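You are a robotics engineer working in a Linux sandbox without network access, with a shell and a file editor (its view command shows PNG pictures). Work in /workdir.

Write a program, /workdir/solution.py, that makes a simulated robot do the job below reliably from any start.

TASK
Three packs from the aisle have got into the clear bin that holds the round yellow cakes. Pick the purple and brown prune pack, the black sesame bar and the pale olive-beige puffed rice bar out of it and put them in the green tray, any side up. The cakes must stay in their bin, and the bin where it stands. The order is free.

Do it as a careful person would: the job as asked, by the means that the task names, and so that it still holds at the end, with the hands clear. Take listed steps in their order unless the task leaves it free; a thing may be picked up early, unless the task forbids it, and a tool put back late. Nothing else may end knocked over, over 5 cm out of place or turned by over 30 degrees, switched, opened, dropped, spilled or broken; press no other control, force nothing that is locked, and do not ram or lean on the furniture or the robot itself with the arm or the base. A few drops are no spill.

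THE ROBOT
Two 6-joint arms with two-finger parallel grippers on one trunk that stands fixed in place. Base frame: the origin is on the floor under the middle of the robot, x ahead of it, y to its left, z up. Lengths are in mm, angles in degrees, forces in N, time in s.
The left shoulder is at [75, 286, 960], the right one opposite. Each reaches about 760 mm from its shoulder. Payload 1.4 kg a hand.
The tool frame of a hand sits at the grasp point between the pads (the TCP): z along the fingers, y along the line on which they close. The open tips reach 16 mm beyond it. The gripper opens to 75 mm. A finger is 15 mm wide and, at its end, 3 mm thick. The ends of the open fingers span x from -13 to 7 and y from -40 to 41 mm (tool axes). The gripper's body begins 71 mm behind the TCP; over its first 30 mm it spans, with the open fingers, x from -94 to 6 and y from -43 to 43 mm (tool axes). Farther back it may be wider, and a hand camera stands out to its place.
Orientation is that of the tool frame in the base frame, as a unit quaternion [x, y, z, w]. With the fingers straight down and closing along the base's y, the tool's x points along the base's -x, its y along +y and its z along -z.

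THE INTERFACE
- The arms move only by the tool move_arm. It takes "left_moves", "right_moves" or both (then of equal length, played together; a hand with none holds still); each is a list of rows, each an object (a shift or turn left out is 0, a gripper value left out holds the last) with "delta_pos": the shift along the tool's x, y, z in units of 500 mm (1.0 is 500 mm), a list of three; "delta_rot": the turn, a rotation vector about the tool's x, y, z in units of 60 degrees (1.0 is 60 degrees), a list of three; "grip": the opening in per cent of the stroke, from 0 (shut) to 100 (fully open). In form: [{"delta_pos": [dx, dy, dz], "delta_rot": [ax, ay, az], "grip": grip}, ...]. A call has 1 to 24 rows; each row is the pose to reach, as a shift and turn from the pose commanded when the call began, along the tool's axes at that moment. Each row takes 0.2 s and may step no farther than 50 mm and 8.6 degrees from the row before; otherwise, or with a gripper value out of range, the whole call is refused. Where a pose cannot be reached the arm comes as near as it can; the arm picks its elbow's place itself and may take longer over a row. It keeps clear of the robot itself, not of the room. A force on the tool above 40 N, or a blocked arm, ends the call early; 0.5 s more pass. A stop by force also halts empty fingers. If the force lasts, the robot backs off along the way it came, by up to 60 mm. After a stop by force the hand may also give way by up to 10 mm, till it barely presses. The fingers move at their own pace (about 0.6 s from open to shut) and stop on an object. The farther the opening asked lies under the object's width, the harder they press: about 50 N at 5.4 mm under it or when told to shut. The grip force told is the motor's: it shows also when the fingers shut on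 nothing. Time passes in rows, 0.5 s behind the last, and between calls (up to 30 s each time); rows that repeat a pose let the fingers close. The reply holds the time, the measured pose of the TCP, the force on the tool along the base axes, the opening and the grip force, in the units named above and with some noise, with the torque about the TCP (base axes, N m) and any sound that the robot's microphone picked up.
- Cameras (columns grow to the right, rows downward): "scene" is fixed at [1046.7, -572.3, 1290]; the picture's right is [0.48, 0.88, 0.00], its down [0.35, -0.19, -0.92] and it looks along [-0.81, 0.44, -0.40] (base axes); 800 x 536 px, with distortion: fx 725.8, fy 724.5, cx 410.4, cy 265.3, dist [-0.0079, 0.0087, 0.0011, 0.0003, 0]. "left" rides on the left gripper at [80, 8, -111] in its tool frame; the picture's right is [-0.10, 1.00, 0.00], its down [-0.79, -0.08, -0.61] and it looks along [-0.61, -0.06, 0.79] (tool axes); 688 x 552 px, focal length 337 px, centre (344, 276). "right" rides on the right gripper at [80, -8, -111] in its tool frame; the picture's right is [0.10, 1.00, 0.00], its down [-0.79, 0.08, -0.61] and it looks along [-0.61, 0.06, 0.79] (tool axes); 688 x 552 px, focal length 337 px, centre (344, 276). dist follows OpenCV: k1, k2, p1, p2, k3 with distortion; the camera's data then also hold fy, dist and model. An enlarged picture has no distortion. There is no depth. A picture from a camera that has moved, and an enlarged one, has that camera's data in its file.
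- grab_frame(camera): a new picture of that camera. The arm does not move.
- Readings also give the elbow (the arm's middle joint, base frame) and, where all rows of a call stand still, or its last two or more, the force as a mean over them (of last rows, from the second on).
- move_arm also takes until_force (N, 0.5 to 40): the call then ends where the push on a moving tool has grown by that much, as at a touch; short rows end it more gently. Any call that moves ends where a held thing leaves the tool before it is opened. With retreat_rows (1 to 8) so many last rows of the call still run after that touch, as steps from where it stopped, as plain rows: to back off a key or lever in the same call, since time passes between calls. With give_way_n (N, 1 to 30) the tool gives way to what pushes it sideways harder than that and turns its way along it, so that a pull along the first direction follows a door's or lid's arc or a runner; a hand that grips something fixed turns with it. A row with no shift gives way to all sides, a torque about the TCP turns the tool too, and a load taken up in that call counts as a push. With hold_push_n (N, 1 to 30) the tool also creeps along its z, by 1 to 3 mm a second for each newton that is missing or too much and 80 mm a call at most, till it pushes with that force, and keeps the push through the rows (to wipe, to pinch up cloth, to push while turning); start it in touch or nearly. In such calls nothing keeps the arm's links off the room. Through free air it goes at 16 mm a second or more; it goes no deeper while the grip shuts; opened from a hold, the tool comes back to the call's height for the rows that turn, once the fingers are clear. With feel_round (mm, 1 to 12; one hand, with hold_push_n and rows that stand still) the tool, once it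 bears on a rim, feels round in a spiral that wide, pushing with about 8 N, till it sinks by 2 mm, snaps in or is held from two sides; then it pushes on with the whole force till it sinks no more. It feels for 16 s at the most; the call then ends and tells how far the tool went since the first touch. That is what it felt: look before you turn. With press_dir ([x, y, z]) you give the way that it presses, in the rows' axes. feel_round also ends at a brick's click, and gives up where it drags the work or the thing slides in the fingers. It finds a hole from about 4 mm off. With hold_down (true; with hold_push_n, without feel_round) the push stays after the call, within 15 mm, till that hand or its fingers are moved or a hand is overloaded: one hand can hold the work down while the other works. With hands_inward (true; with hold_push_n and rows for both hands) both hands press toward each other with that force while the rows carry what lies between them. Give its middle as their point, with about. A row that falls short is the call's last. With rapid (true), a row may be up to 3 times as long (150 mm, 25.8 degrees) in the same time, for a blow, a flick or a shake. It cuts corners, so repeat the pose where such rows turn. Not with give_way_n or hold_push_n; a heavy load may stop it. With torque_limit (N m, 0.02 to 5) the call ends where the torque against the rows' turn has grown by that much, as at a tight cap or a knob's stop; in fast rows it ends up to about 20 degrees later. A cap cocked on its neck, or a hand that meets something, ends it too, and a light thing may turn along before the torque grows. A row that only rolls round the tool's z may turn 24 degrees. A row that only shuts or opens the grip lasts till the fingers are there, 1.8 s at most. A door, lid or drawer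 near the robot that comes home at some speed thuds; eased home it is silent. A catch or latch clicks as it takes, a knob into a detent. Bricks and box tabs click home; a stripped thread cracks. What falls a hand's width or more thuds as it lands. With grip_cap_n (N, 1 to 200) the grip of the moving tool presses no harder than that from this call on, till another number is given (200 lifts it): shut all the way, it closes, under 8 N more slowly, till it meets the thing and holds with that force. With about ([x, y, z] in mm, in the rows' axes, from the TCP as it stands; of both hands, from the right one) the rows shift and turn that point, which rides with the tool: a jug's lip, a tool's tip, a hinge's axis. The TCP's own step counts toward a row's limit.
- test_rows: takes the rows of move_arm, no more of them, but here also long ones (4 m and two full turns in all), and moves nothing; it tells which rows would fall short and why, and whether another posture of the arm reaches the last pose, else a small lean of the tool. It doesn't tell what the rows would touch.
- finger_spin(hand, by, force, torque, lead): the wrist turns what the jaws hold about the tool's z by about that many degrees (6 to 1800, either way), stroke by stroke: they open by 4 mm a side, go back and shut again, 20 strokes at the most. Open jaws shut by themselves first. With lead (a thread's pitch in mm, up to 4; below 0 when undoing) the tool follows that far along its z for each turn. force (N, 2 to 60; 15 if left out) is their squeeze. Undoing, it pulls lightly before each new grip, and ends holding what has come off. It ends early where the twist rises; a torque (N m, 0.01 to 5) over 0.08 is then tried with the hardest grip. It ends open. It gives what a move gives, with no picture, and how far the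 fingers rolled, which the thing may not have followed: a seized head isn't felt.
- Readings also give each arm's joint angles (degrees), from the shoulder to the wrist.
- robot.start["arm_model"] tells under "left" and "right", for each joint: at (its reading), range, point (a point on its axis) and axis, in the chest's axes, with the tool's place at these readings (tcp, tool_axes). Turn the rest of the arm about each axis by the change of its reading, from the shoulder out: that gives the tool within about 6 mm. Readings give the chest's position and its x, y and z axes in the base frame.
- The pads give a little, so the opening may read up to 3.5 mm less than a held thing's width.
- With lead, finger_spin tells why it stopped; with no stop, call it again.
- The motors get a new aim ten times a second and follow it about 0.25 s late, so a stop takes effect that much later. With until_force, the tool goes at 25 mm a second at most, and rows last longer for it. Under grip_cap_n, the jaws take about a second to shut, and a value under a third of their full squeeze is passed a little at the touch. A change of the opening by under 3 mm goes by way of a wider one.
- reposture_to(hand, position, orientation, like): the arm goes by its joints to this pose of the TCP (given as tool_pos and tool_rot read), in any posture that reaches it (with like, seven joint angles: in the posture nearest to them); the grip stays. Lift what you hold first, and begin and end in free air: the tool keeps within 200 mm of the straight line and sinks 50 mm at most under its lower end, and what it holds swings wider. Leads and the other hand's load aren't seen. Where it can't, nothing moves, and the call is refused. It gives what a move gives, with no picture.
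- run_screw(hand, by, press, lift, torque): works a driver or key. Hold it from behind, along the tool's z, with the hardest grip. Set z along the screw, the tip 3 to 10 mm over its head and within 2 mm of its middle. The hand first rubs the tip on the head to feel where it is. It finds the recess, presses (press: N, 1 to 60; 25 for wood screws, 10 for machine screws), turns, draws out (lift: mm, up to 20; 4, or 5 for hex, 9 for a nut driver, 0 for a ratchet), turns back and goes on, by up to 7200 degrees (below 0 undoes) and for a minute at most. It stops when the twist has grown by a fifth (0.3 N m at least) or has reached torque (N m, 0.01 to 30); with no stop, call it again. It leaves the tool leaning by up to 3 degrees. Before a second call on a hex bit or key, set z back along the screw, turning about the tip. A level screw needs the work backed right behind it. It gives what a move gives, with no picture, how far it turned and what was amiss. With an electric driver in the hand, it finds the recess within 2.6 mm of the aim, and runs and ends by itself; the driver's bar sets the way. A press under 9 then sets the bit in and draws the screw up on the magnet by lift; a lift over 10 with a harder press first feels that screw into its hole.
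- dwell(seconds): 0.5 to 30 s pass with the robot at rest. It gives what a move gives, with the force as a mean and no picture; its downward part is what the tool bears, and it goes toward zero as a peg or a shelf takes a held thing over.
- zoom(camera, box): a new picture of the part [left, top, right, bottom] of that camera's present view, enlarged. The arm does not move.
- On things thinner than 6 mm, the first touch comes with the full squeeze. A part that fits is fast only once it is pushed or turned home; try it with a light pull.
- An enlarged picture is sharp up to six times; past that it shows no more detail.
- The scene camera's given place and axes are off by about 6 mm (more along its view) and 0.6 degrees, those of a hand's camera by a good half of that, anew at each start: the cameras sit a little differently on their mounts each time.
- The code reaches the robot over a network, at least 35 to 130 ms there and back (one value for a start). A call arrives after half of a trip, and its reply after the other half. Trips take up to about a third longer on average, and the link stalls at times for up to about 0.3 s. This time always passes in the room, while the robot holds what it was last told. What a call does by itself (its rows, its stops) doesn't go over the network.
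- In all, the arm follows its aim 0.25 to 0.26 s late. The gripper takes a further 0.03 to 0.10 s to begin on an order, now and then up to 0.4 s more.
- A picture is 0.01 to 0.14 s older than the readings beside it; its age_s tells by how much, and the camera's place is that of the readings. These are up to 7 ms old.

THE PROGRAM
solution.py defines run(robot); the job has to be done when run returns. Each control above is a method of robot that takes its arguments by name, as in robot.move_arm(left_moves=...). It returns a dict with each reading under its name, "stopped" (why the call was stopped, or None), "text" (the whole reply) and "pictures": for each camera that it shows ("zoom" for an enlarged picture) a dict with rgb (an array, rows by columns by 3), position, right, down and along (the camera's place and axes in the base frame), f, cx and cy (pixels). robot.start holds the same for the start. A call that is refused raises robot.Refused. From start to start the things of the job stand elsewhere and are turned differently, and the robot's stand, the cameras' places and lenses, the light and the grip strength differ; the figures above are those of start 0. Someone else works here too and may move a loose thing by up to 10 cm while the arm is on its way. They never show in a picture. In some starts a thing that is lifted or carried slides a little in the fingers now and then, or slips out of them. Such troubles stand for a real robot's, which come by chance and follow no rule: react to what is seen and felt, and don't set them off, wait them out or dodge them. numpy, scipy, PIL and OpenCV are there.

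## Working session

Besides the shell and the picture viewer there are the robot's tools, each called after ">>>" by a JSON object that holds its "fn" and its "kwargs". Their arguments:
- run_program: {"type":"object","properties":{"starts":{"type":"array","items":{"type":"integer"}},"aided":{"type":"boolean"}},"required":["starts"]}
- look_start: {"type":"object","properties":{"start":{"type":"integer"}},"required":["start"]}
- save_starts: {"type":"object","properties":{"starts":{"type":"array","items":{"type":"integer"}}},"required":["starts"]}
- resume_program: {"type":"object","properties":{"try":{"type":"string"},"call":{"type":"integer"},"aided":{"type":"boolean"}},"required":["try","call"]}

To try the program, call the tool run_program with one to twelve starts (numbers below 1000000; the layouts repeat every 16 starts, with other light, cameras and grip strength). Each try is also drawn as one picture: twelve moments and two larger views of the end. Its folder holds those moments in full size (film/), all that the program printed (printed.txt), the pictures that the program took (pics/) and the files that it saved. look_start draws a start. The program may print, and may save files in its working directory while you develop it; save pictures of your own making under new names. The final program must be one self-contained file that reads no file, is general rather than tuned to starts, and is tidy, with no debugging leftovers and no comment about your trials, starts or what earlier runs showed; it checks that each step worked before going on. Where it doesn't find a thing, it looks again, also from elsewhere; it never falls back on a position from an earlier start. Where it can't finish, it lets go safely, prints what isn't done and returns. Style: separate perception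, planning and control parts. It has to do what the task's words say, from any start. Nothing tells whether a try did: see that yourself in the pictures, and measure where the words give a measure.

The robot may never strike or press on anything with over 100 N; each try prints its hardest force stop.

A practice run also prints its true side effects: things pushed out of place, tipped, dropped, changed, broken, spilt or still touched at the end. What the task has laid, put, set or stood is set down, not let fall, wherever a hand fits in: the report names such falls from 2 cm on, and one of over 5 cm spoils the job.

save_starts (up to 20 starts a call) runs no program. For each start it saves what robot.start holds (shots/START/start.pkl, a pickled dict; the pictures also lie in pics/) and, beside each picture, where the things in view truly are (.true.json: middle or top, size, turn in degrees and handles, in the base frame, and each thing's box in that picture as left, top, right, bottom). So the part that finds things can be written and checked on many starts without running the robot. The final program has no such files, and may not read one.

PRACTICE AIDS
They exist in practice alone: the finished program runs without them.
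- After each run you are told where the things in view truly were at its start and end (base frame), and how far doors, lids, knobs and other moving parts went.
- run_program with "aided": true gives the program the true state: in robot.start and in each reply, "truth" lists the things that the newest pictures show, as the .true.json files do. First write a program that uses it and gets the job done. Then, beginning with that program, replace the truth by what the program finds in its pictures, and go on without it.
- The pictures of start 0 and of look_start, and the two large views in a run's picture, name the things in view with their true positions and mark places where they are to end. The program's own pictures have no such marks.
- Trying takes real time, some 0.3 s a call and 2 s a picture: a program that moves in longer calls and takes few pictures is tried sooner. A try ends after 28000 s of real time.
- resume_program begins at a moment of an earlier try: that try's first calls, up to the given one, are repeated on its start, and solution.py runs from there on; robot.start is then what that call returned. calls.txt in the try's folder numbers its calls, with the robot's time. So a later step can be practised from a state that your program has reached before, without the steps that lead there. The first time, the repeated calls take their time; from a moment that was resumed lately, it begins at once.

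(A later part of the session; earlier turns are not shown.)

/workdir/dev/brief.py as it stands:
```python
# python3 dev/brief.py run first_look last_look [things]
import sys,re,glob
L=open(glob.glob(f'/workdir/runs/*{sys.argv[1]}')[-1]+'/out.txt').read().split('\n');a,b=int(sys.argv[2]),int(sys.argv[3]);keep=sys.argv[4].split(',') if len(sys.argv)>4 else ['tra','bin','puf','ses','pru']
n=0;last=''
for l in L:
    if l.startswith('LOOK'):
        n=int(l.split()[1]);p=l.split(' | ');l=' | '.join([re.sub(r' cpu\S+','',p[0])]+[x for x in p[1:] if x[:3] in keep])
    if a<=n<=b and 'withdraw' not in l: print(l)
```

>>> {"fn": "run_program", "kwargs": {"starts": [1,2,6,12], "aided": true}}

```text
start 1: the program ran to its end; ended at 236 s after 135 calls; force stops 0; side effects: none; picture: runs/010_start1/film.png
truly, at the start (base frame, mm): prune pack middle [515.0, -210.0, 815.0], turned -90.0 degrees; returns tray middle [401.0, 153.0, 815.0], turned 0.0 degrees; sesame bar middle [519.0, -106.0, 814.0], turned -90.0 degrees; puffed rice bar middle [415.0, -115.0, 818.0], turned -90.0 degrees; egg cake pack middle [410.0, -220.0, 819.0], turned 0.0 degrees; egg yolk cake bin middle [499.0, -160.0, 862.0], turned -90.0 degrees; ginger biscuit pack middle [656.0, 139.0, 878.0], turned -88.0 degrees; ginger biscuit pack middle [639.0, 34.0, 834.0], turned -91.0 degrees; ginger biscuit pack middle [641.0, 140.0, 833.0], turned -91.0 degrees; bayberry sachet middle [640.0, -462.0, 849.0], turned 173.0 degrees
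truly, at the end (base frame, mm): prune pack middle [379.0, 207.0, 815.0]; returns tray middle [402.0, 153.0, 815.0], turned 0.0 degrees; sesame bar middle [368.0, 118.0, 817.0]; puffed rice bar middle [459.0, 131.0, 817.0]; egg cake pack middle [410.0, -220.0, 819.0], turned 0.0 degrees; egg yolk cake bin middle [499.0, -160.0, 862.0], turned -90.0 degrees; matcha wafer pack middle [635.0, 381.0, 830.0], turned -89.0 degrees; matcha wafer pack middle [656.0, 374.0, 869.0], turned -96.0 degrees; bayberry sachet middle [666.0, -351.0, 880.0], turned 61.0 degrees; matcha wafer pack middle [640.0, 275.0, 831.0], turned -89.0 degrees; bayberry sachet middle [663.0, -366.0, 846.0], turned -149.0 degrees; bayberry sachet middle [689.0, -334.0, 897.0], turned -92.0 degrees; matcha wafer pack middle [671.0, 381.0, 831.0], turned -89.0 degrees; bayberry sachet middle [669.0, -348.0, 813.0], turned 68.0 degrees; matcha wafer pack middle [674.0, 274.0, 831.0], turned -89.0 degrees; bayberry sachet middle [701.0, -349.0, 858.0], turned 82.0 degrees
truly, parts that move: top middle bench drawer slides from 0 (shut) to 400 (open) mm: 0 at the start, 0 to 0 on the way, 0 at the end; top left bench drawer slides from 0 (shut) to 400 (open) mm: 0 at the start, 0 to 0 on the way, 0 at the end
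Setback: the sesame bar is not where it was
t=236 calls=135 looks=33

start 2: the program ran to its end; ended at 528 s after 301 calls; force stops 0; side effects: bin ginger was pushed out of place; prune was dropped, not set down; prune pack was let fall 16 cm into its place; picture: runs/010_start2/film.png
truly, at the start (base frame, mm): prune pack middle [565.0, -210.0, 815.0], turned -90.0 degrees; returns tray middle [485.0, 160.0, 815.0], turned -94.0 degrees; sesame bar middle [569.0, -106.0, 814.0], turned -90.0 degrees; puffed rice bar middle [465.0, -115.0, 818.0], turned -90.0 degrees; egg cake pack middle [460.0, -220.0, 819.0], turned 0.0 degrees; egg yolk cake bin middle [549.0, -160.0, 862.0], turned -90.0 degrees
truly, at the end (base frame, mm): prune pack middle [421.0, 131.0, 817.0]; returns tray middle [469.0, 178.0, 815.0], turned -99.0 degrees; sesame bar middle [462.0, 174.0, 812.0]; puffed rice bar middle [477.0, 226.0, 819.0]; egg cake pack middle [460.0, -220.0, 819.0], turned 0.0 degrees; egg yolk cake bin middle [549.0, -160.0, 862.0], turned -90.0 degrees; matcha wafer pack middle [685.0, 381.0, 830.0], turned -89.0 degrees; bayberry sachet middle [690.0, -462.0, 849.0], turned 173.0 degrees; matcha wafer pack middle [706.0, 374.0, 869.0], turned -96.0 degrees; bayberry sachet middle [716.0, -351.0, 880.0], turned 61.0 degrees
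truly, parts that move: top left bench drawer slides from 0 (shut) to 400 (open) mm: 0 at the start, 0 to 0 on the way, 0 at the end
Setback: the sesame bar is not where it was
Setback: the left hand does not hold the sesame bar
Setback: the left hand does not hold the prune pack
Setback: the prune pack is not where it was
Setback: the left hand does not hold the prune pack
t=528 calls=301 looks=79

start 6: the program ran to its end; ended at 328 s after 197 calls; force stops 0; side effects: none; picture: runs/010_start6/film.png
truly, at the start (base frame, mm): prune pack middle [565.0, -160.0, 815.0], turned -90.0 degrees; returns tray middle [517.0, 148.0, 815.0], turned 103.0 degrees; sesame bar middle [569.0, -56.0, 814.0], turned -90.0 degrees; puffed rice bar middle [465.0, -65.0, 818.0], turned -90.0 degrees; egg cake pack middle [460.0, -170.0, 819.0], turned 0.0 degrees; egg yolk cake bin middle [549.0, -110.0, 862.0], turned -90.0 degrees
truly, at the end (base frame, mm): prune pack middle [472.0, 181.0, 816.0]; returns tray middle [508.0, 139.0, 815.0], turned 105.0 degrees; sesame bar middle [539.0, 83.0, 814.0]; puffed rice bar middle [553.0, 173.0, 816.0]; egg cake pack middle [460.0, -170.0, 819.0], turned 0.0 degrees; egg yolk cake bin middle [549.0, -110.0, 862.0], turned -90.0 degrees; bayberry sachet middle [690.0, -412.0, 849.0], turned 173.0 degrees; matcha wafer pack middle [685.0, 431.0, 830.0], turned -89.0 degrees; matcha wafer pack middle [706.0, 424.0, 869.0], turned -96.0 degrees; matcha wafer pack middle [690.0, 325.0, 831.0], turned -89.0 degrees
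truly, parts that move: top left bench drawer slides from 0 (shut) to 400 (open) mm: 0 at the start, 0 to 0 on the way, 0 at the end
Setback: the right hand has no room at the puffed rice bar
t=328 calls=197 looks=51

start 12: the program ran to its end; ended at 342 s after 214 calls; force stops 0; side effects: none; picture: runs/010_start12/film.png
truly, at the start (base frame, mm): prune pack middle [565.0, -210.0, 815.0], turned -90.0 degrees; returns tray middle [482.0, 157.0, 815.0], turned -55.0 degrees; sesame bar middle [569.0, -106.0, 814.0], turned -90.0 degrees; puffed rice bar middle [465.0, -115.0, 818.0], turned -90.0 degrees; egg cake pack middle [460.0, -220.0, 819.0], turned 0.0 degrees; egg yolk cake bin middle [549.0, -160.0, 862.0], turned -90.0 degrees
truly, at the end (base frame, mm): prune pack middle [439.0, 161.0, 815.0]; returns tray middle [477.0, 157.0, 815.0], turned -55.0 degrees; sesame bar middle [491.0, 209.0, 815.0]; puffed rice bar middle [497.0, 100.0, 816.0]; egg cake pack middle [460.0, -220.0, 819.0], turned 0.0 degrees; egg yolk cake bin middle [549.0, -160.0, 862.0], turned -90.0 degrees; matcha wafer pack middle [685.0, 381.0, 830.0], turned -89.0 degrees; matcha wafer pack middle [706.0, 374.0, 869.0], turned -96.0 degrees; bayberry sachet middle [690.0, -462.0, 849.0], turned 173.0 degrees; bayberry sachet middle [716.0, -351.0, 880.0], turned 61.0 degrees
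t=342 calls=214 looks=50
```

```bash
cd /workdir; for d in runs/010_*; do echo == $d; grep -E "MOVE|pinch|touch_down|Setback|!!" $d/out.txt | cut -c1-150; done
```

```text
== runs/010_start1
MOVE right puffed rice bar grasp 17 op 67 spot 24 [445 194] 2
  #22 41s r touch_down [418 -102 825] lag [3 1 6] 0.9deg op 67.2 goal [3 1 -1] 0.7deg read z 826.9
  #25 45s r pinch [416 -103 824] lag [1 0 5] 0.4deg op 31.9
  #41 77s r touch_down [447 132 832] lag [2 3 8] 1.4deg op 24.4 goal [3 1 -6] 1.2deg read z 837.2
MOVE right sesame bar grasp 7 op 75.0 spot 0 [358 148] 1
  #61 109s r touch_down [525 -92 827] lag [5 1 5] 1.6deg op 74.9 goal [4 1 5] 1.4deg read z 826.4
  #64 114s r pinch [524 -92 827] lag [5 1 5] 1.3deg op 26.2
  #78 142s r touch_down [370 138 829] lag [1 2 6] 1.3deg op 6.0 goal [2 0 7] 1.0deg read z 834.4
MOVE right prune pack grasp 2 op 75.0 spot 0 [358 213] 0
  #97 167s r touch_down [515 -209 825] lag [0 3 5] 1.3deg op 75.0 goal [-1 1 4] 1.4deg read z 823.9
  #100 172s r pinch [517 -210 824] lag [1 2 4] 0.8deg op 28.9
  #113 190s r touch_down [372 216 825] lag [0 1 6] 0.7deg op 14.1 goal [2 -1 2] 0.6deg read z 836.3
MOVE right sesame bar grasp 14 op 75.0 spot 0 [356 115] 0
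Setback: the sesame bar is not where it was
== runs/010_start12
MOVE right puffed rice bar grasp 16 op 67 spot 1 [480 120] 0
  #19 35s r touch_down [468 -118 830] lag [3 -1 6] 0.9deg op 66.6 goal [2 0 4] 0.5deg read z 831.0
  #23 41s r pinch [466 -116 829] lag [1 1 4] 0.8deg op 30.1
  #38 63s r touch_down [478 138 826] lag [4 3 6] 2.1deg op 22.7 goal [5 3 -3] 1.9deg read z 834.9
MOVE left puffed rice bar grasp 2 op 75.0 spot 12 [490 107] 2
  #61 100s l touch_down [490 124 825] lag [-0 1 5] 0.4deg op 74.9 goal [0 0 5] 1.8deg read z 820.9
  #64 106s l pinch [491 122 824] lag [1 -0 5] 0.7deg op 31.6
  #77 130s l touch_down [500 100 824] lag [3 -2 5] 0.8deg op 24.2 goal [3 -0 3] 0.4deg read z 819.2
MOVE right sesame bar grasp 7 op 75.0 spot 38 [438 167] 1
  #103 167s r touch_down [574 -112 820] lag [2 -2 5] 1.2deg op 74.6 goal [1 -2 -2] 1.3deg read z 828.9
  #106 173s r pinch [573 -110 820] lag [1 0 5] 0.7deg op 20.6
  #120 191s r touch_down [434 175 827] lag [-0 1 7] 1.3deg op 8.5 goal [-2 3 1] 1.3deg read z 838.2
MOVE left sesame bar grasp 0 op 75.0 spot 6 [492 214] 1
  #140 224s l touch_down [433 167 826] lag [2 -2 5] 0.8deg op 75.0 goal [2 -2 4] 3.3deg read z 821.0
  #143 230s l pinch [432 168 824] lag [1 -1 5] 0.5deg op 10.8
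  #156 250s l touch_down [495 210 827] lag [2 -1 5] 0.7deg op 9.8 goal [1 0 1] 1.6deg read z 819.3
MOVE right prune pack grasp 9 op 75.0 spot 3 [425 158] 0
  #183 285s r touch_down [585 -160 829] lag [1 1 5] 0.7deg op 74.4 goal [3 2 3] 2.8deg read z 830.3
  #187 292s r pinch [585 -162 826] lag [1 0 2] 0.6deg op 19.1
  #201 310s r touch_down [432 169 823] lag [4 3 5] 1.9deg op 7.8 goal [6 3 -6] 1.7deg read z 833.2
== runs/010_start2
MOVE right sesame bar grasp 6 op 75.0 spot 0 [465 113] 0
  #19 36s r touch_down [569 -96 827] lag [2 -2 5] 0.8deg op 75.0 goal [1 -0 5] 0.9deg read z 822.0
  #22 42s r pinch [568 -96 826] lag [1 -1 5] 0.5deg op 25.8
  #35 65s r touch_down [473 113 834] lag [-0 2 8] 0.9deg op 6.6 goal [-0 2 10] 0.8deg read z 833.1
MOVE left sesame bar grasp 8 op 61 spot 39 [477 228] 2
Setback: the sesame bar is not where it was
MOVE right prune pack grasp 5 op 75.0 spot 0 [466 106] 0
  #68 122s r touch_down [567 -216 831] lag [2 1 5] 0.8deg op 75.2 goal [1 -0 5] 2.0deg read z 829.0
  #71 128s r pinch [566 -217 828] lag [1 1 2] 0.6deg op 19.3
  #83 144s r touch_down [481 116 841] lag [1 7 6] 1.8deg op 8.7 goal [2 7 15] 3.1deg read z 841.3
MOVE left sesame bar grasp 62 op 61 spot 49 [543 204] 1
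  #101 173s l touch_down [661 27 892] lag [-1 1 -10] 1.2deg op 61.0 goal [-9 2 67] 3.0deg read z 891.8
  #104 178s l pinch [661 28 892] lag [-1 1 -10] 0.8deg op 0.0
Setback: the left hand does not hold the sesame bar
MOVE right puffed rice bar grasp 19 op 67 spot 12 [472 199] 0
  #123 206s r touch_down [465 -103 826] lag [3 -0 5] 1.1deg op 67.6 goal [3 1 4] 1.5deg read z 822.1
  #127 211s r pinch [465 -103 826] lag [3 0 5] 1.0deg op 35.4
  #140 234s r touch_down [474 201 842] lag [1 4 4] 2.0deg op 22.5 goal [2 4 9] 1.9deg read z 844.4
MOVE left sesame bar grasp 67 op 75.0 spot 148 [548 189] 0
  #171 295s l touch_down [438 110 834] lag [-0 -0 5] 0.5deg op 74.7 goal [-0 0 4] 0.2deg read z 828.7
  #174 302s l pinch [440 112 833] lag [1 1 5] 0.4deg op 9.3
  #188 328s l touch_down [427 100 834] lag [4 -7 7] 2.3deg op 2.1 goal [4 -4 4] 1.7deg read z 830.6
MOVE left prune pack grasp 44 op 75.0 spot 29 [543 107] 0
  #218 372s l touch_down [409 51 817] lag [5 -2 5] 1.4deg op 75.0 goal [4 -0 -4] 1.1deg read z 821.4
  #222 378s l pinch [407 50 818] lag [3 -2 5] 1.3deg op 24.1
Setback: the left hand does not hold the prune pack
MOVE left prune pack grasp 18 op 75.0 spot 27 [544 112] 0
Setback: the prune pack is not where it was
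MOVE left prune pack grasp 15 op 75.0 spot 38 [547 130] 0
  #250 435s l touch_down [417 107 835] lag [4 1 5] 1.1deg op 74.4 goal [4 1 8] 1.1deg read z 828.7
  #253 442s l pinch [412 107 837] lag [-1 1 5] 0.6deg op 33.7
Setback: the left hand does not hold the prune pack
MOVE left prune pack grasp 3 op 75.0 spot 33 [552 122] 0
  #269 463s l touch_down [425 98 828] lag [3 1 5] 1.2deg op 74.6 goal [2 0 1] 1.0deg read z 829.3
  #272 470s l pinch [422 98 850] lag [-0 1 4] 0.4deg op 21.4
  #288 497s l touch_down [425 121 827] lag [-1 1 6] 0.1deg op 6.9 goal [-2 1 -1] 1.1deg read z 825.5
== runs/010_start6
MOVE right sesame bar grasp 7 op 75.0 spot 22 [506 120] 1
  #37 66s r touch_down [583 -71 832] lag [1 -1 4] 0.8deg op 74.8 goal [4 -1 6] 1.0deg read z 819.9
  #40 73s r pinch [583 -71 829] lag [1 -1 1] 0.6deg op 10.9
  #59 102s r touch_down [520 94 832] lag [0 4 4] 1.1deg op 6.2 goal [3 5 -2] 1.5deg read z 825.7
MOVE left sesame bar grasp 11 op 75.0 spot 46 [566 63] 2
  #85 145s l touch_down [518 101 835] lag [1 2 8] 1.0deg op 75.1 goal [-1 1 8] 0.5deg read z 830.9
  #89 152s l pinch [518 99 828] lag [1 1 1] 0.5deg op 6.8
  #103 175s l touch_down [541 81 827] lag [1 1 6] 0.6deg op 6.5 goal [2 0 1] 1.9deg read z 824.2
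MOVE right puffed rice bar grasp 50 op 67 spot 49 [492 145] 1
Setback: the right hand has no room at the puffed rice bar
MOVE left puffed rice bar grasp 41 op 67 spot 16 [556 177] 1
  #128 215s l touch_down [462 -53 824] lag [2 1 5] 1.0deg op 67.7 goal [3 0 2] 2.1deg read z 823.7
  #131 219s l pinch [460 -52 824] lag [1 1 5] 0.5deg op 29.3
  #143 238s l touch_down [554 185 828] lag [4 1 5] 0.8deg op 22.3 goal [4 1 7] 0.7deg read z 822.7
MOVE right prune pack grasp 7 op 75.0 spot 24 [486 160] 0
  #163 266s r touch_down [566 -166 843] lag [-0 2 6] 0.4deg op 74.9 goal [0 -1 14] 1.6deg read z 832.7
  #166 273s r pinch [567 -167 841] lag [0 1 3] 0.4deg op 7.7
  #184 294s r touch_down [470 161 831] lag [3 7 6] 2.6deg op 2.8 goal [8 10 -17] 3.2deg read z 816.3
```

```bash
cd /workdir && python3 dev/brief.py 010_start2 0 26 tra,bin,ses,puf | grep -v -E "steer|cruise|plan" | cut -c1-220; python3 dev/show.py 010_start2 1,2,9,10,11,20 4 440 c
```

```text
LOOK 0 #3 corr [3 0] -4 | tra[490 160]86 s1.00/0.8 E[5 0]-0
LOOK 1 #6 corr [0 1] 4 | tra[490 160]86 s1.00/0.8 E[5 0]-0 | bin[553 -151]3 s0.72/0.6 E[2 9]3 | puf[463 -110]92 s0.66/1.0 E[-2 5]2 | ses[567 -99]92 s0.65/1.0 E[-2 7]2
MOVE right sesame bar grasp 6 op 75.0 spot 0 [465 113] 0
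LOOK 2 #8 corr [-0 0] 5 | tra[491 155]86 s1.00/0.8 E[6 -5]-0 | bin[552 -158]2 s0.65/0.6 E[2 2]2 | puf[463 -119]91 s0.79/1.0 E[-2 -4]1 | ses[569 -106]92 s0.77/1.0 E[-0 -0]2
LOOK 3 #10 corr [-0 0] 5 | tra[491 155]86 s1.00/0.8 E[6 -5]-0 | bin[552 -158]2 s0.65/0.6 E[2 2]2 | puf[463 -117]92 s0.80/0.9 E[-2 -2]2 | ses[568 -105]92 s0.76/1.0 E[-1 1]2
LOOK 4 #12 corr [-0 0] 5 | tra[491 155]86 s1.00/0.8 E[6 -5]-0 | bin[552 -158]2 s0.65/0.6 E[2 2]2 | puf[461 -117]90 s0.80/0.9 E[-4 -2]-0 | ses[569 -105]94 s0.76/1.0 E[-0 1]4
  #19 36s r touch_down [569 -96 827] lag [2 -2 5] 0.8deg op 75.0 goal [1 -0 5] 0.9deg read z 822.0
LOOK 5 #20 corr [-0 0] 5 | tra[491 155]86 s1.00/0.8 E[6 -5]-0 | bin[552 -158]2 s0.65/0.6 E[2 2]2 | puf[461 -117]90 s0.79/0.9 E[-4 -2]-0 | ses[570 -106]95 s0.73/1.0 E[1 -0]5
  #22 42s r pinch [568 -96 826] lag [1 -1 5] 0.5deg op 25.8
LOOK 6 #26 corr [0 -0] 3 | tra[487 161]88 s1.00/0.8 E[2 1]2 | bin[560 -149]4 s0.65/0.6 E[10 11]4 | puf[467 -112]92 s0.79/0.9 E[2 3]2
LOOK 7 #28 corr [0 -0] 2 | tra[488 161]88 s1.00/0.8 E[3 1]2 | bin[562 -149]5 s0.65/0.6 E[11 11]5 | puf[469 -112]92 s0.79/0.9 E[4 3]2
LOOK 8 #30 corr [1 -0] 1 | tra[488 161]88 s1.00/0.8 E[3 1]2 | bin[561 -149]5 s0.65/0.6 E[11 11]5 | puf[468 -112]92 s0.79/0.9 E[3 3]2
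  #35 65s r touch_down [473 113 834] lag [-0 2 8] 0.9deg op 6.6 goal [-0 2 10] 0.8deg read z 833.1
  #38 68s r release [473 112 836] lag [-1 1 2] 0.4deg op 48.4
LOOK 9 #41 corr [1 -0] 0 | tra[488 164]88 s1.00/0.8 E[3 4]2 | bin[561 -146]4 s0.65/0.6 E[11 14]4 | puf[468 -109]92 s0.79/0.9 E[3 6]2 | ses[471 113]160 s0.40/1.0 E[6 3]-2
MOVE left sesame bar grasp 8 op 61 spot 39 [477 228] 2
LOOK 10 #45 corr [3 -1] 4 | tra[488 158]85 s1.00/0.8 E[3 -2]-1 | bin[545 -156]2 s0.65/0.6 E[-5 4]2 | puf[462 -119]87 s0.79/1.0 E[-3 -4]-3 | ses[468 107]157 s0.40/1.0 E[3 -3]-5
LOOK 11 #47 corr [3 -1] 4 | tra[485 159]85 s1.00/0.8 E[-0 -1]-1 | bin[544 -154]2 s0.65/0.6 E[-6 6]2 | puf[485 -81]3 s0.50/0.8 E[20 34]-87 | ses[464 106]157 s0.37/1.0 E[-1 -4]-5
LOOK 12 #49 corr [4 -1] 3 | tra[482 159]87 s1.00/0.8 E[-3 -1]1 | bin[547 -152]3 s0.65/0.6 E[-3 8]3 | puf[487 -80]4 s0.50/0.8 E[22 35]-86 | ses[357 8]106 s0.37/0.8 E[-108 -102]-55
LOOK 13 #52 corr [1 -1] -0 | tra[486 144]85 s1.00/0.8 E[1 -16]-1 | bin[542 -170]1 s0.65/0.6 E[-9 -10]1 | puf[484 -96]2 s0.50/0.8 E[19 19]-88
Setback: the sesame bar is not where it was
LOOK 14 #54 corr [1 -2] -2 | tra[491 146]84 s1.00/0.8 E[6 -14]-2 | bin[543 -168]0 s0.65/0.6 E[-8 -8]0 | puf[486 -94]2 s0.50/0.8 E[21 21]-88
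MOVE right prune pack grasp 5 op 75.0 spot 0 [466 106] 0
LOOK 15 #57 corr [1 0] 2 | tra[498 156]84 s1.00/0.8 E[13 -4]-2 | bin[548 -159]1 s0.73/0.7 E[-2 1]1 | puf[493 -83]2 s0.50/0.8 E[28 32]-88 | ses[697 -0]0 s0.45/0.8 E[232 -110]19
LOOK 16 #59 corr [1 0] 2 | tra[499 156]84 s1.00/0.8 E[14 -4]-2 | bin[549 -159]1 s0.73/0.7 E[-2 1]1 | puf[493 -83]2 s0.50/0.8 E[28 32]-88 | ses[697 -0]0 s0.45/0.8 E[232 -110]19
LOOK 17 #61 corr [1 0] 2 | tra[499 154]84 s1.00/0.8 E[14 -6]-2 | bin[549 -161]1 s0.73/0.7 E[-2 -1]1 | puf[493 -86]2 s0.50/0.8 E[28 29]-88 | ses[697 -3]0 s0.45/0.8 E[232 -113]19
  #68 122s r touch_down [567 -216 831] lag [2 1 5] 0.8deg op 75.2 goal [1 -0 5] 2.0deg read z 829.0
LOOK 18 #69 corr [1 0] 2 | tra[497 156]84 s1.00/0.8 E[12 -4]-2 | bin[547 -159]1 s0.73/0.7 E[-4 1]1 | puf[491 -83]2 s0.50/0.8 E[26 32]-88 | ses[695 -1]0 s0.45/0.8 E[230 -111]19
  #71 128s r pinch [566 -217 828] lag [1 1 2] 0.6deg op 19.3
LOOK 19 #74 corr [1 -0] 2 | tra[488 162]88 s1.00/0.8 E[3 2]2 | bin[560 -148]5 s0.73/0.7 E[10 12]5 | puf[494 -103]153 s0.39/0.7 E[29 12]63 | ses[697 20]4 s0.45/0.8 E[232 -90]23
LOOK 20 #76 corr [1 -0] 1 | tra[489 161]88 s1.00/0.8 E[4 1]2 | bin[560 -150]5 s0.73/0.7 E[10 10]5 | puf[494 -104]153 s0.39/0.7 E[29 11]63 | ses[698 19]4 s0.45/0.8 E[233 -91]23
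LOOK 21 #78 corr [1 -0] -0 | tra[488 162]88 s1.00/0.8 E[3 2]2 | bin[559 -149]5 s0.73/0.7 E[8 11]5 | puf[492 -103]153 s0.39/0.7 E[27 12]63 | ses[697 19]4 s0.45/0.8 E[232 -91]22
  #83 144s r touch_down [481 116 841] lag [1 7 6] 1.8deg op 8.7 goal [2 7 15] 3.1deg read z 841.3
  #86 147s r release [479 112 846] lag [-0 3 2] 0.3deg op 51.8
LOOK 22 #89 corr [1 1] 1 | tra[485 164]88 s1.00/0.8 E[0 4]2 | bin[557 -147]5 s0.73/0.7 E[6 13]5 | puf[472 -115]90 s0.64/0.6 E[7 0]0 | ses[694 21]4 s0.45/0.8 E[230 -81]30
MOVE left sesame bar grasp 62 op 61 spot 49 [543 204] 1
LOOK 23 #93 corr [0 0] 0 | tra[485 164]88 s1.00/0.8 E[0 4]2 | bin[557 -147]5 s0.73/0.7 | puf[472 -115]90 s0.64/0.6 E[7 0]0 | ses[694 21]4 s0.45/0.8 E[230 -81]30
LOOK 24 #95 corr [0 0] 0 | tra[485 164]88 s1.00/0.8 E[0 4]2 | bin[557 -147]5 s0.73/0.7 | puf[472 -115]90 s0.64/0.6 E[7 0]0 | ses[694 21]4 s0.45/0.8 E[230 -81]30
LOOK 25 #97 corr [0 0] 0 | tra[485 164]88 s1.00/0.8 E[0 4]2 | bin[557 -147]5 s0.73/0.7 | puf[472 -115]90 s0.64/0.6 E[7 0]0 | ses[694 21]4 s0.45/0.8 E[230 -81]30
  #101 173s l touch_down [661 27 892] lag [-1 1 -10] 1.2deg op 61.0 goal [-9 2 67] 3.0deg read z 891.8
LOOK 26 #102 corr [0 0] 0 | tra[485 164]88 s1.00/0.8 E[0 4]2 | bin[557 -147]5 s0.73/0.7 E[6 13]5 | puf[472 -115]90 s0.64/0.6 E[7 0]0 | ses[694 21]4 s0.45/0.8 E[230 -81]30
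  #104 178s l pinch [661 28 892] lag [-1 1 -10] 0.8deg op 0.0
Setback: the left hand does not hold the sesame bar
```

View /workdir/pics/m.jpg

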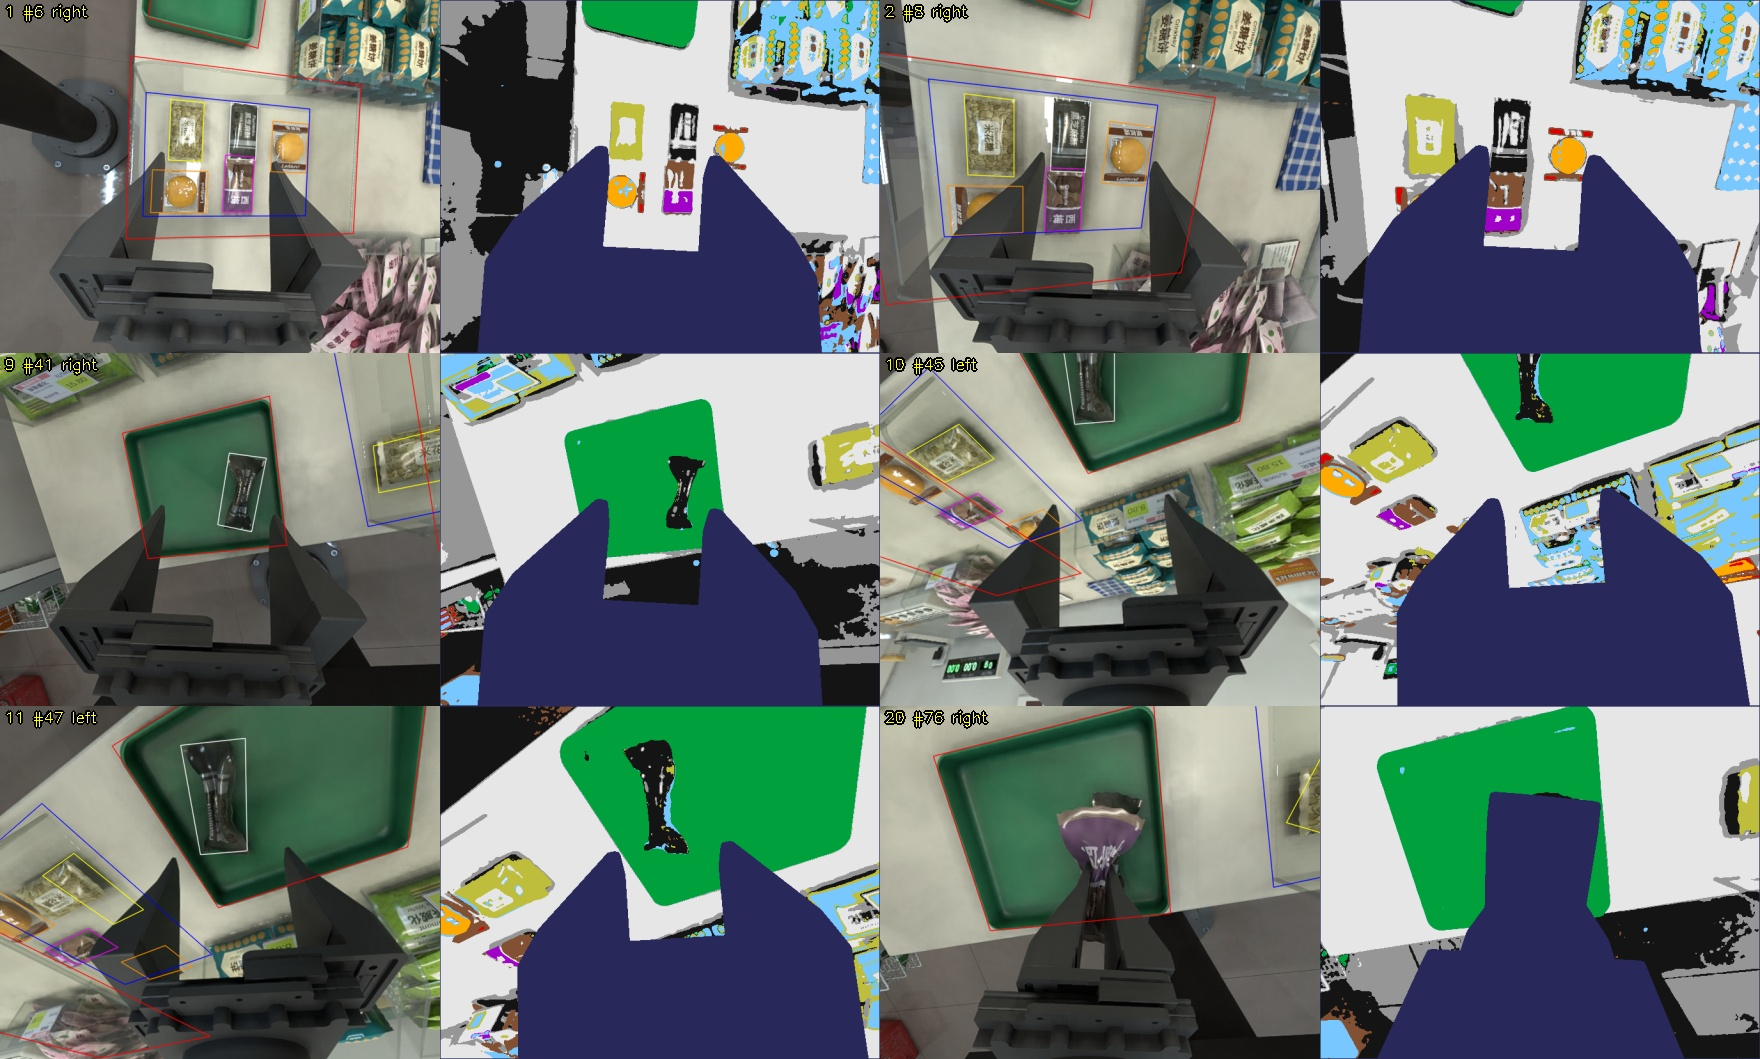

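```bash
cd /workdir && python3 dev/brief.py 010_start2 50 80 tra,ses,pru | grep -v -E "steer|plan" | cut -c1-200; python3 dev/show.py 010_start2 38,50,56,58,59,60,65,67,68,72,73,78 4 400
```

```text
LOOK 50 #200 corr [2 -2] 2 | tra[491 153]86 s1.00/0.8 E[6 -6]-0 | ses[443 112]114 s0.58/1.0 E[4 -9]-5 | pru[426 58]98 s0.55/1.0 E[12 -19]36
MOVE left prune pack grasp 44 op 75.0 spot 29 [543 107] 0
  #201 354s l cruise [444 68 1003] lag [1 3 3] 0.8deg op 74.9
LOOK 51 #202 corr [1 -0] -3 | tra[480 150]85 s1.00/0.8 E[-5 -9]-1 | ses[432 109]114 s0.58/1.0 E[-7 -12]-5 | pru[407 50]71 s0.59/0.9 E[-7 -27]8
  #203 356s l cruise [418 78 996] lag [1 -1 -4] 0.7deg op 74.9
LOOK 52 #204 corr [1 -0] -5 | tra[480 154]85 s1.00/0.8 E[-5 -5]-1 | ses[432 113]114 s0.58/1.0 E[-7 -8]-5 | pru[403 48]77 s0.52/0.8 E[-11 -29]14
LOOK 53 #206 corr [2 -1] -4 | tra[488 154]85 s1.00/0.8 E[3 -5]-1 | ses[440 113]113 s0.58/1.0 E[1 -8]-5 | pru[407 57]78 s0.56/1.0 E[-7 -20]15
LOOK 54 #208 corr [2 -1] -5 | tra[489 157]85 s1.00/0.8 E[4 -2]-1 | ses[441 116]113 s0.58/1.0 E[2 -5]-6 | pru[408 55]73 s0.56/1.0 E[-7 -22]10
LOOK 55 #210 corr [2 -1] -4 | tra[489 160]86 s1.00/0.8 E[4 1]-0 | ses[441 118]114 s0.58/1.0 E[2 -3]-5 | pru[408 59]71 s0.54/1.0 E[-6 -18]9
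  #218 372s l touch_down [409 51 817] lag [5 -2 5] 1.4deg op 75.0 goal [4 -0 -4] 1.1deg read z 821.4
LOOK 56 #219 corr [2 -1] -4 | tra[492 160]84 s1.00/0.8 E[7 -0]-2 | ses[440 110]119 s0.63/0.9 E[1 -12]-0 | pru[408 62]69 s0.54/1.0 E[-6 -16]6
  #222 378s l pinch [407 50 818] lag [3 -2 5] 1.3deg op 24.1
Setback: the left hand does not hold the prune pack
LOOK 57 #225 corr [2 -1] -4 | tra[492 160]84 s1.00/0.8 E[1 -15]-7 | ses[440 110]119 s0.63/0.9 E[-18 -45]-49 | pru[408 62]69 s0.54/1.0 E[-10 -40]12
MOVE left prune pack grasp 18 op 75.0 spot 27 [544 112] 0
  #227 393s l cruise [396 58 997] lag [1 1 -3] 0.5deg op 74.7
LOOK 58 #228 corr [2 2] 9 | tra[480 167]90 s1.00/0.8 E[-11 -8]-1 | ses[449 149]163 s0.52/1.0 E[-9 -6]-5
Setback: the prune pack is not where it was
LOOK 59 #230 corr [2 2] 8 | tra[481 168]90 s1.00/0.8 E[-10 -7]-1 | ses[449 150]168 s0.59/1.0 E[-9 -5]-0
  #231 400s l cruise [292 380 1011] lag [2 -0 1] 0.2deg op 74.7
  #232 405s r cruise [561 -157 1013] lag [1 -2 3] 0.6deg op 74.4
LOOK 60 #233 corr [-0 -0] 3 | tra[473 146]90 s1.00/0.8 E[-18 -29]-1 | ses[442 129]168 s0.59/1.0 E[-16 -26]-0
  #234 411s r cruise [295 -379 1010] lag [5 1 0] 0.4deg op 74.4
  #235 416s l cruise [472 160 1013] lag [-2 3 3] 0.8deg op 74.7
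LOOK 61 #236 corr [3 0] 0 | tra[491 172]90 s1.00/0.8 E[-0 -3]-1 | ses[459 151]167 s0.57/1.0 E[1 -4]-1 | pru[413 97]55 s0.31/1.0 E[-6 -4]-2
MOVE left prune pack grasp 15 op 75.0 spot 38 [547 130] 0
  #237 420s l cruise [433 122 999] lag [1 2 -1] 0.8deg op 74.7
LOOK 62 #238 corr [2 1] 1 | tra[486 169]90 s1.00/0.8 E[-5 -6]-1 | ses[452 149]168 s0.56/1.0 E[-6 -6]-1 | pru[411 96]55 s0.32/1.0 E[-8 -5]-1
LOOK 63 #240 corr [2 2] 4 | tra[484 170]91 s1.00/0.8 E[-7 -5]-0 | ses[451 151]165 s0.72/0.8 E[-7 -4]-4 | pru[409 96]57 s0.33/1.0 E[-10 -5]1
LOOK 64 #242 corr [2 2] 5 | tra[487 171]91 s1.00/0.8 E[-4 -4]-0 | ses[454 152]165 s0.72/0.8 E[-4 -3]-3 | pru[414 100]53 s0.32/1.0 E[-5 -1]-3
LOOK 65 #244 corr [3 3] 6 | tra[486 173]91 s1.00/0.8 E[-5 -2]-0 | ses[453 154]165 s0.72/0.8 E[-5 -1]-3 | pru[410 102]54 s0.33/1.0 E[-9 1]-3
  #250 435s l touch_down [417 107 835] lag [4 1 5] 1.1deg op 74.4 goal [4 1 8] 1.1deg read z 828.7
LOOK 66 #251 corr [3 4] 8 | tra[487 171]91 s1.00/0.8 E[-4 -3]0 | ses[455 151]165 s0.72/0.8 E[-4 -3]-3 | pru[413 100]51 s0.37/1.0 E[-7 1]-5
  #253 442s l pinch [412 107 837] lag [-1 1 5] 0.6deg op 33.7
Setback: the left hand does not hold the prune pack
LOOK 67 #256 corr [3 1] 1 | tra[497 165]89 s1.00/0.8 E[-4 -2]0 | ses[462 153]157 s0.57/0.9 E[-2 -1]-1 | pru[422 92]84 s0.37/1.0 E[-2 -5]6
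MOVE left prune pack grasp 3 op 75.0 spot 33 [552 122] 0
  #257 450s l cruise [425 120 997] lag [0 -1 -3] 0.7deg op 74.6
LOOK 68 #258 corr [3 0] -2 | tra[500 163]88 s1.00/0.8 E[-1 -4]-1 | ses[464 149]155 s0.56/0.9 E[0 -5]-2 | pru[423 91]86 s0.36/1.0 E[-1 -6]9
LOOK 69 #260 corr [3 1] -1 | tra[500 162]88 s1.00/0.8 E[-1 -5]-1 | ses[464 149]155 s0.56/0.9 E[-0 -5]-3 | pru[425 93]81 s0.41/1.0 E[1 -4]3
LOOK 70 #262 corr [3 1] -1 | tra[500 162]88 s1.00/0.8 E[-1 -5]-1 | ses[464 149]155 s0.56/0.9 E[-0 -5]-3 | pru[425 93]85 s0.41/1.0 E[1 -4]8
  #269 463s l touch_down [425 98 828] lag [3 1 5] 1.2deg op 74.6 goal [2 0 1] 1.0deg read z 829.3
LOOK 71 #270 corr [3 -3] 22 | tra[558 160]88 s1.00/0.8 E[57 -7]-1 | ses[522 146]155 s0.56/0.9 E[58 -8]-2 | pru[431 96]82 s0.47/1.0 E[6 -1]4
  #272 470s l pinch [422 98 850] lag [-0 1 4] 0.4deg op 21.4
  #274 477s l cruise [598 148 1003] lag [0 -1 3] 0.5deg op 6.8
LOOK 72 #275 corr [-2 0] 4 | tra[471 163]79 s1.00/0.8 E[2 -12]-2 | ses[461 163]144 s0.58/1.0 E[-2 -9]-2
  #276 483s l cruise [451 115 994] lag [0 -0 -6] 1.2deg op 6.8
LOOK 73 #277 corr [2 -0] 3 | tra[470 169]80 s1.00/0.8 E[1 -6]-1 | ses[458 169]140 s0.72/0.8 E[-5 -3]-6
LOOK 74 #279 corr [3 -1] 3 | tra[468 174]81 s1.00/0.8 E[-1 -1]0 | ses[462 171]142 s0.75/0.8 E[-1 -1]-4
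LOOK 75 #281 corr [4 -0] 2 | tra[466 176]81 s1.00/0.8 E[-3 1]0 | ses[460 172]143 s0.75/0.8 E[-3 0]-3
  #288 497s l touch_down [425 121 827] lag [-1 1 6] 0.1deg op 6.9 goal [-2 1 -1] 1.1deg read z 825.5
  #291 501s l release [426 120 830] lag [-0 -0 -0] 0.3deg op 52.3
LOOK 76 #294 corr [4 -1] 1 | tra[473 178]80 s1.00/0.8 E[4 0]-1 | ses[466 176]143 s0.72/1.0 E[4 2]-1 | pru[421 129]-21 s0.35/0.8 E[-0 -2]2
  #295 507s l cruise [294 378 1012] lag [4 -2 2] 0.5deg op 74.9
  #296 512s r cruise [574 -176 1060] lag [-1 -3 0] 0.9deg op 74.4
LOOK 77 #297 corr [-0 0] 4 | tra[451 151]80 s1.00/0.8 E[-18 -27]-1 | ses[444 148]143 s0.72/1.0 E[-18 -26]-1 | pru[399 101]-21 s0.35/0.8 E[-22 -30]2
  #298 517s r cruise [293 -378 1011] lag [3 2 1] 0.5deg op 74.4
  #299 522s l cruise [451 164 1012] lag [-0 3 2] 0.8deg op 74.9
LOOK 78 #300 corr [4 1] -2 | tra[467 177]80 s1.00/0.8 E[-2 -1]-1 | ses[460 173]142 s0.65/1.0 E[-2 -1]-1 | pru[416 129]-19 s0.26/1.0 E[-5 -2]5
  #301 528s l cruise [292 379 1011] lag [2 -1 1] 0.5deg op 74.9
t=528 calls=301 looks=79
```

View /workdir/pics/m.jpg

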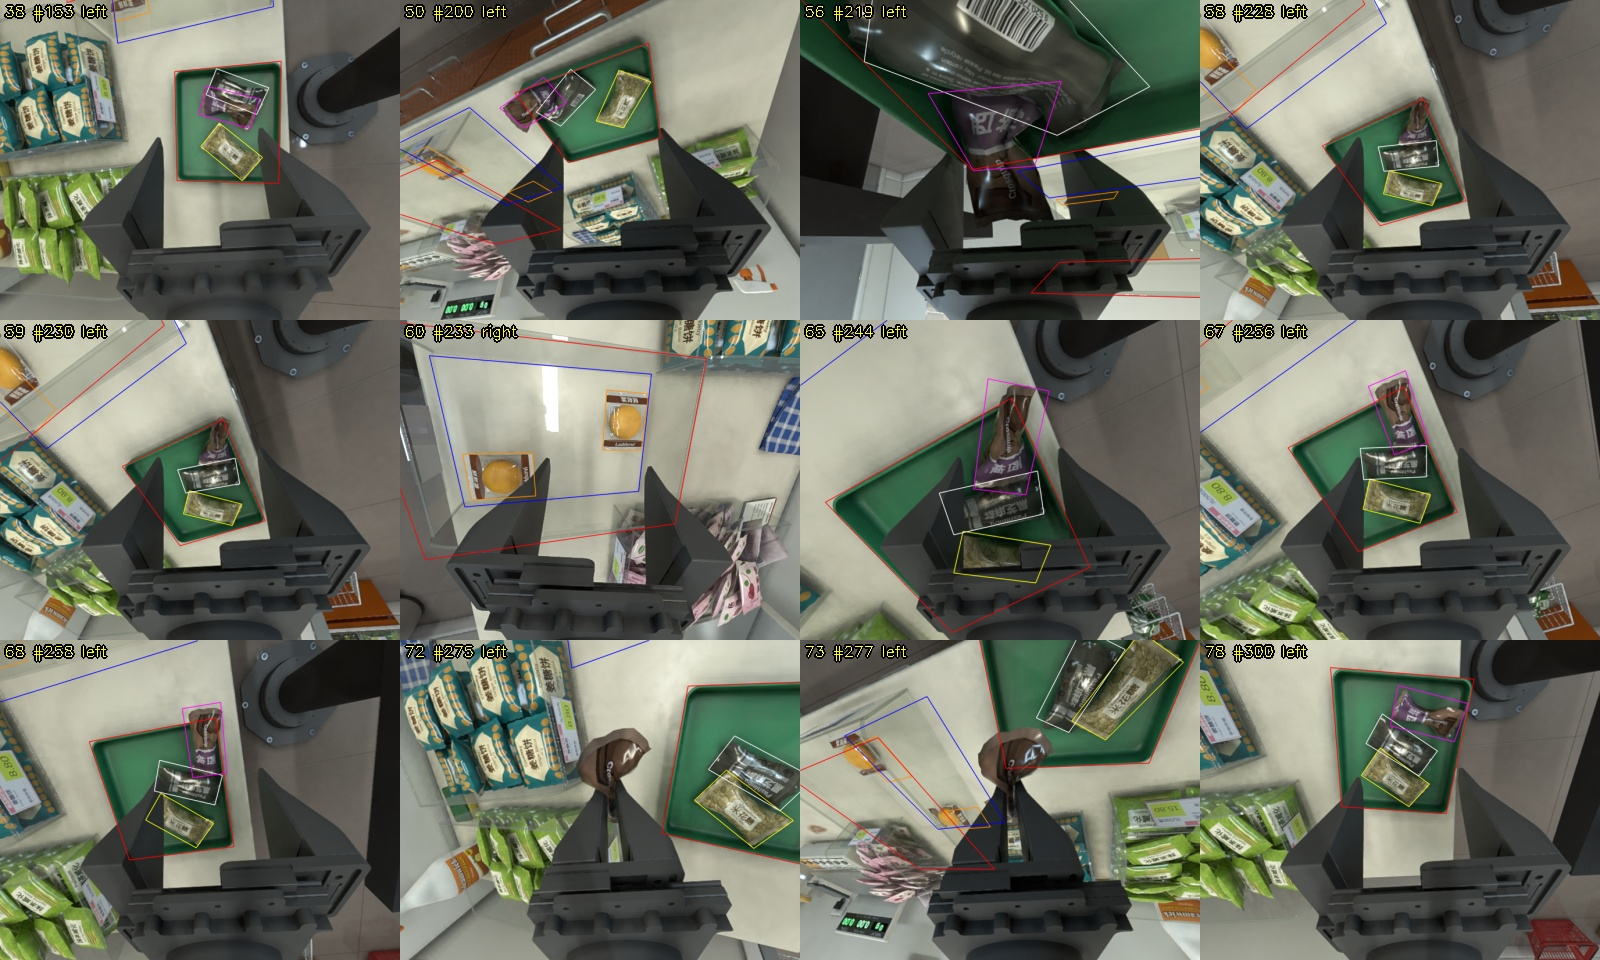

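```bash
cd /workdir && python3 dev/brief.py 010_start6 1 14 bin,ses,puf | grep -v -E "steer|cruise" | cut -c1-200;  python3 dev/brief.py 010_start6 30 36 bin,puf | grep -v -E "steer|cruise" | cut -c1-200; python3 dev/show.py 010_start6 1,2,3,5,8,13,14,31,33,43,47,50 4 400
```

```text
LOOK 1 #6 corr [0 0] 0
LOOK 2 #9 corr [0 -0] -6 | bin[558 -114]1 s0.66/0.4 E[8 -4]1 | puf[470 -85]89 s0.62/0.6 E[5 -20]-1 | ses[577 -74]91 s0.52/1.0 E[8 -18]1
MOVE right sesame bar grasp 7 op 75.0 spot 22 [506 120] 1
LOOK 3 #12 corr [0 0] 0 | bin[558 -114]1 s0.66/0.4 E[8 -4]1 | puf[441 -71]88 s0.67/1.0 E[-24 -6]-2 | ses[538 -72]89 s0.57/1.0 E[-31 -16]-1
     plan [536 -64 826] head 91 lean 20 roll 7 cost 31
LOOK 4 #14 corr [1 0] 3 | bin[573 -115]-1 s0.62/0.6 E[22 -5]-1 | puf[465 -68]88 s0.80/0.9 E[0 -3]-2 | ses[570 -66]87 s0.73/1.0 E[1 -10]-3
     plan [569 -58 827] head 89 lean 20 roll 7 cost 19
LOOK 5 #16 corr [1 -3] 12 | bin[552 -114]-2 s0.66/0.7 E[2 -4]-2 | puf[461 -65]86 s0.81/1.0 E[-4 -0]-4 | ses[563 -63]87 s0.73/1.0 E[-6 -7]-3
     plan [561 -56 827] head 89 lean 20 roll 7 cost 10
LOOK 6 #18 corr [1 -3] 12 | bin[552 -114]-2 s0.66/0.7 E[2 -4]-2 | puf[468 -66]87 s0.85/0.9 E[3 -1]-3 | ses[573 -63]86 s0.76/1.0 E[4 -7]-4
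     plan [573 -55 823] head 86 lean 21 roll 1 cost 11
LOOK 7 #20 corr [1 -3] 12 | bin[552 -114]-2 s0.66/0.7 E[2 -4]-2 | puf[455 -71]87 s0.80/0.9 E[-10 -6]-3 | ses[558 -67]86 s0.66/1.0 E[-11 -11]-4
     plan [559 -58 822] head 86 lean 20 roll 0 cost 9
LOOK 8 #22 corr [1 -3] 12 | bin[558 -116]-2 s0.66/0.7 E[7 -6]-2 | puf[470 -66]86 s0.82/0.8 E[5 -1]-4 | ses[579 -65]88 s0.75/1.0 E[10 -9]-2
     plan [578 -58 827] head 90 lean 20 roll 7 cost 17
LOOK 9 #24 corr [1 -3] 12 | bin[558 -116]-2 s0.66/0.7 E[7 -6]-2 | puf[470 -65]87 s0.85/0.9 E[5 -0]-3 | ses[578 -63]86 s0.73/1.0 E[9 -7]-4
     plan [578 -55 824] head 87 lean 21 roll 3 cost 9
LOOK 10 #26 corr [1 -3] 12 | bin[558 -116]-2 s0.66/0.7 E[7 -6]-2 | puf[471 -62]86 s0.83/0.9 E[6 3]-4 | ses[579 -60]86 s0.74/1.0 E[10 -4]-4
     plan [578 -64 824] head 87 lean 21 roll 3 cost 8
LOOK 11 #28 corr [1 -3] 12 | bin[558 -116]-2 s0.66/0.7 E[7 -6]-2 | puf[472 -65]85 s0.83/0.9 E[7 -0]-5 | ses[581 -64]88 s0.70/1.0 E[12 -8]-2
     plan [580 -68 827] head 90 lean 20 roll 7 cost 12
LOOK 12 #30 corr [1 -3] 12 | bin[558 -116]-2 s0.66/0.7 E[7 -6]-2 | puf[472 -65]85 s0.83/0.9 E[7 -0]-5 | ses[581 -65]87 s0.72/1.0 E[12 -9]-3
     plan [579 -70 827] head 89 lean 20 roll 7 cost 11
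  #37 66s r touch_down [583 -71 832] lag [1 -1 4] 0.8deg op 74.8 goal [4 -1 6] 1.0deg read z 819.9
LOOK 13 #38 corr [1 -3] 12 | bin[558 -116]-2 s0.66/0.7 E[7 -6]-2 | puf[472 -65]85 s0.83/0.9 E[7 -0]-5 | ses[579 -60]86 s0.78/1.0 E[10 -4]-4
  #40 73s r pinch [583 -71 829] lag [1 -1 1] 0.6deg op 10.9
LOOK 14 #44 corr [1 4] -2 | bin[558 -116]-2 s0.66/0.7 E[7 -6]-2 | puf[472 -65]85 s0.83/0.9 E[7 -0]-5
     plan [505 96 831] head -22 lean 26 roll -4 cost 26
LOOK 30 #112 corr [2 0] 4 | bin[566 -103]1 s0.58/0.4 E[15 7]1 | puf[418 -76]84 s0.37/1.0 E[-47 -11]-6
Setback: the right hand has no room at the puffed rice bar
LOOK 31 #114 corr [2 -2] 10 | bin[551 -109]-1 s0.65/0.3 E[0 1]-1 | puf[464 -65]87 s0.75/1.0 E[-1 0]-3
MOVE left puffed rice bar grasp 41 op 67 spot 16 [556 177] 1
LOOK 32 #117 corr [0 0] 0 | bin[549 -116]-1 s0.65/0.3 E[-2 -6]-1 | puf[457 -72]92 s0.69/1.0 E[-8 -7]2
     plan [457 -58 823] head 91 lean -20 roll -3 cost 52
LOOK 33 #119 corr [0 0] 0 | bin[549 -116]-1 s0.65/0.3 E[-2 -6]-1 | puf[460 -67]95 s0.62/1.0 E[-5 -2]5
     plan [459 -54 821] head 93 lean -15 roll 1 cost 46
LOOK 34 #121 corr [0 0] 0 | bin[549 -116]-1 s0.65/0.3 E[-2 -6]-1 | puf[460 -66]94 s0.47/1.0 E[-5 -1]4
     plan [459 -53 821] head 93 lean -16 roll -1 cost 43
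  #128 215s l touch_down [462 -53 824] lag [2 1 5] 1.0deg op 67.7 goal [3 0 2] 2.1deg read z 823.7
LOOK 35 #129 corr [0 0] 0 | bin[549 -116]-1 s0.65/0.3 E[-2 -6]-1 | puf[460 -66]94 s0.47/1.0 E[-5 -1]4
  #131 219s l pinch [460 -52 824] lag [1 1 5] 0.5deg op 29.3
LOOK 36 #134 corr [1 -0] 3 | bin[545 -120]-2 s0.65/0.3
     plan [545 186 821] head 105 lean -16 roll -1 cost 9
```

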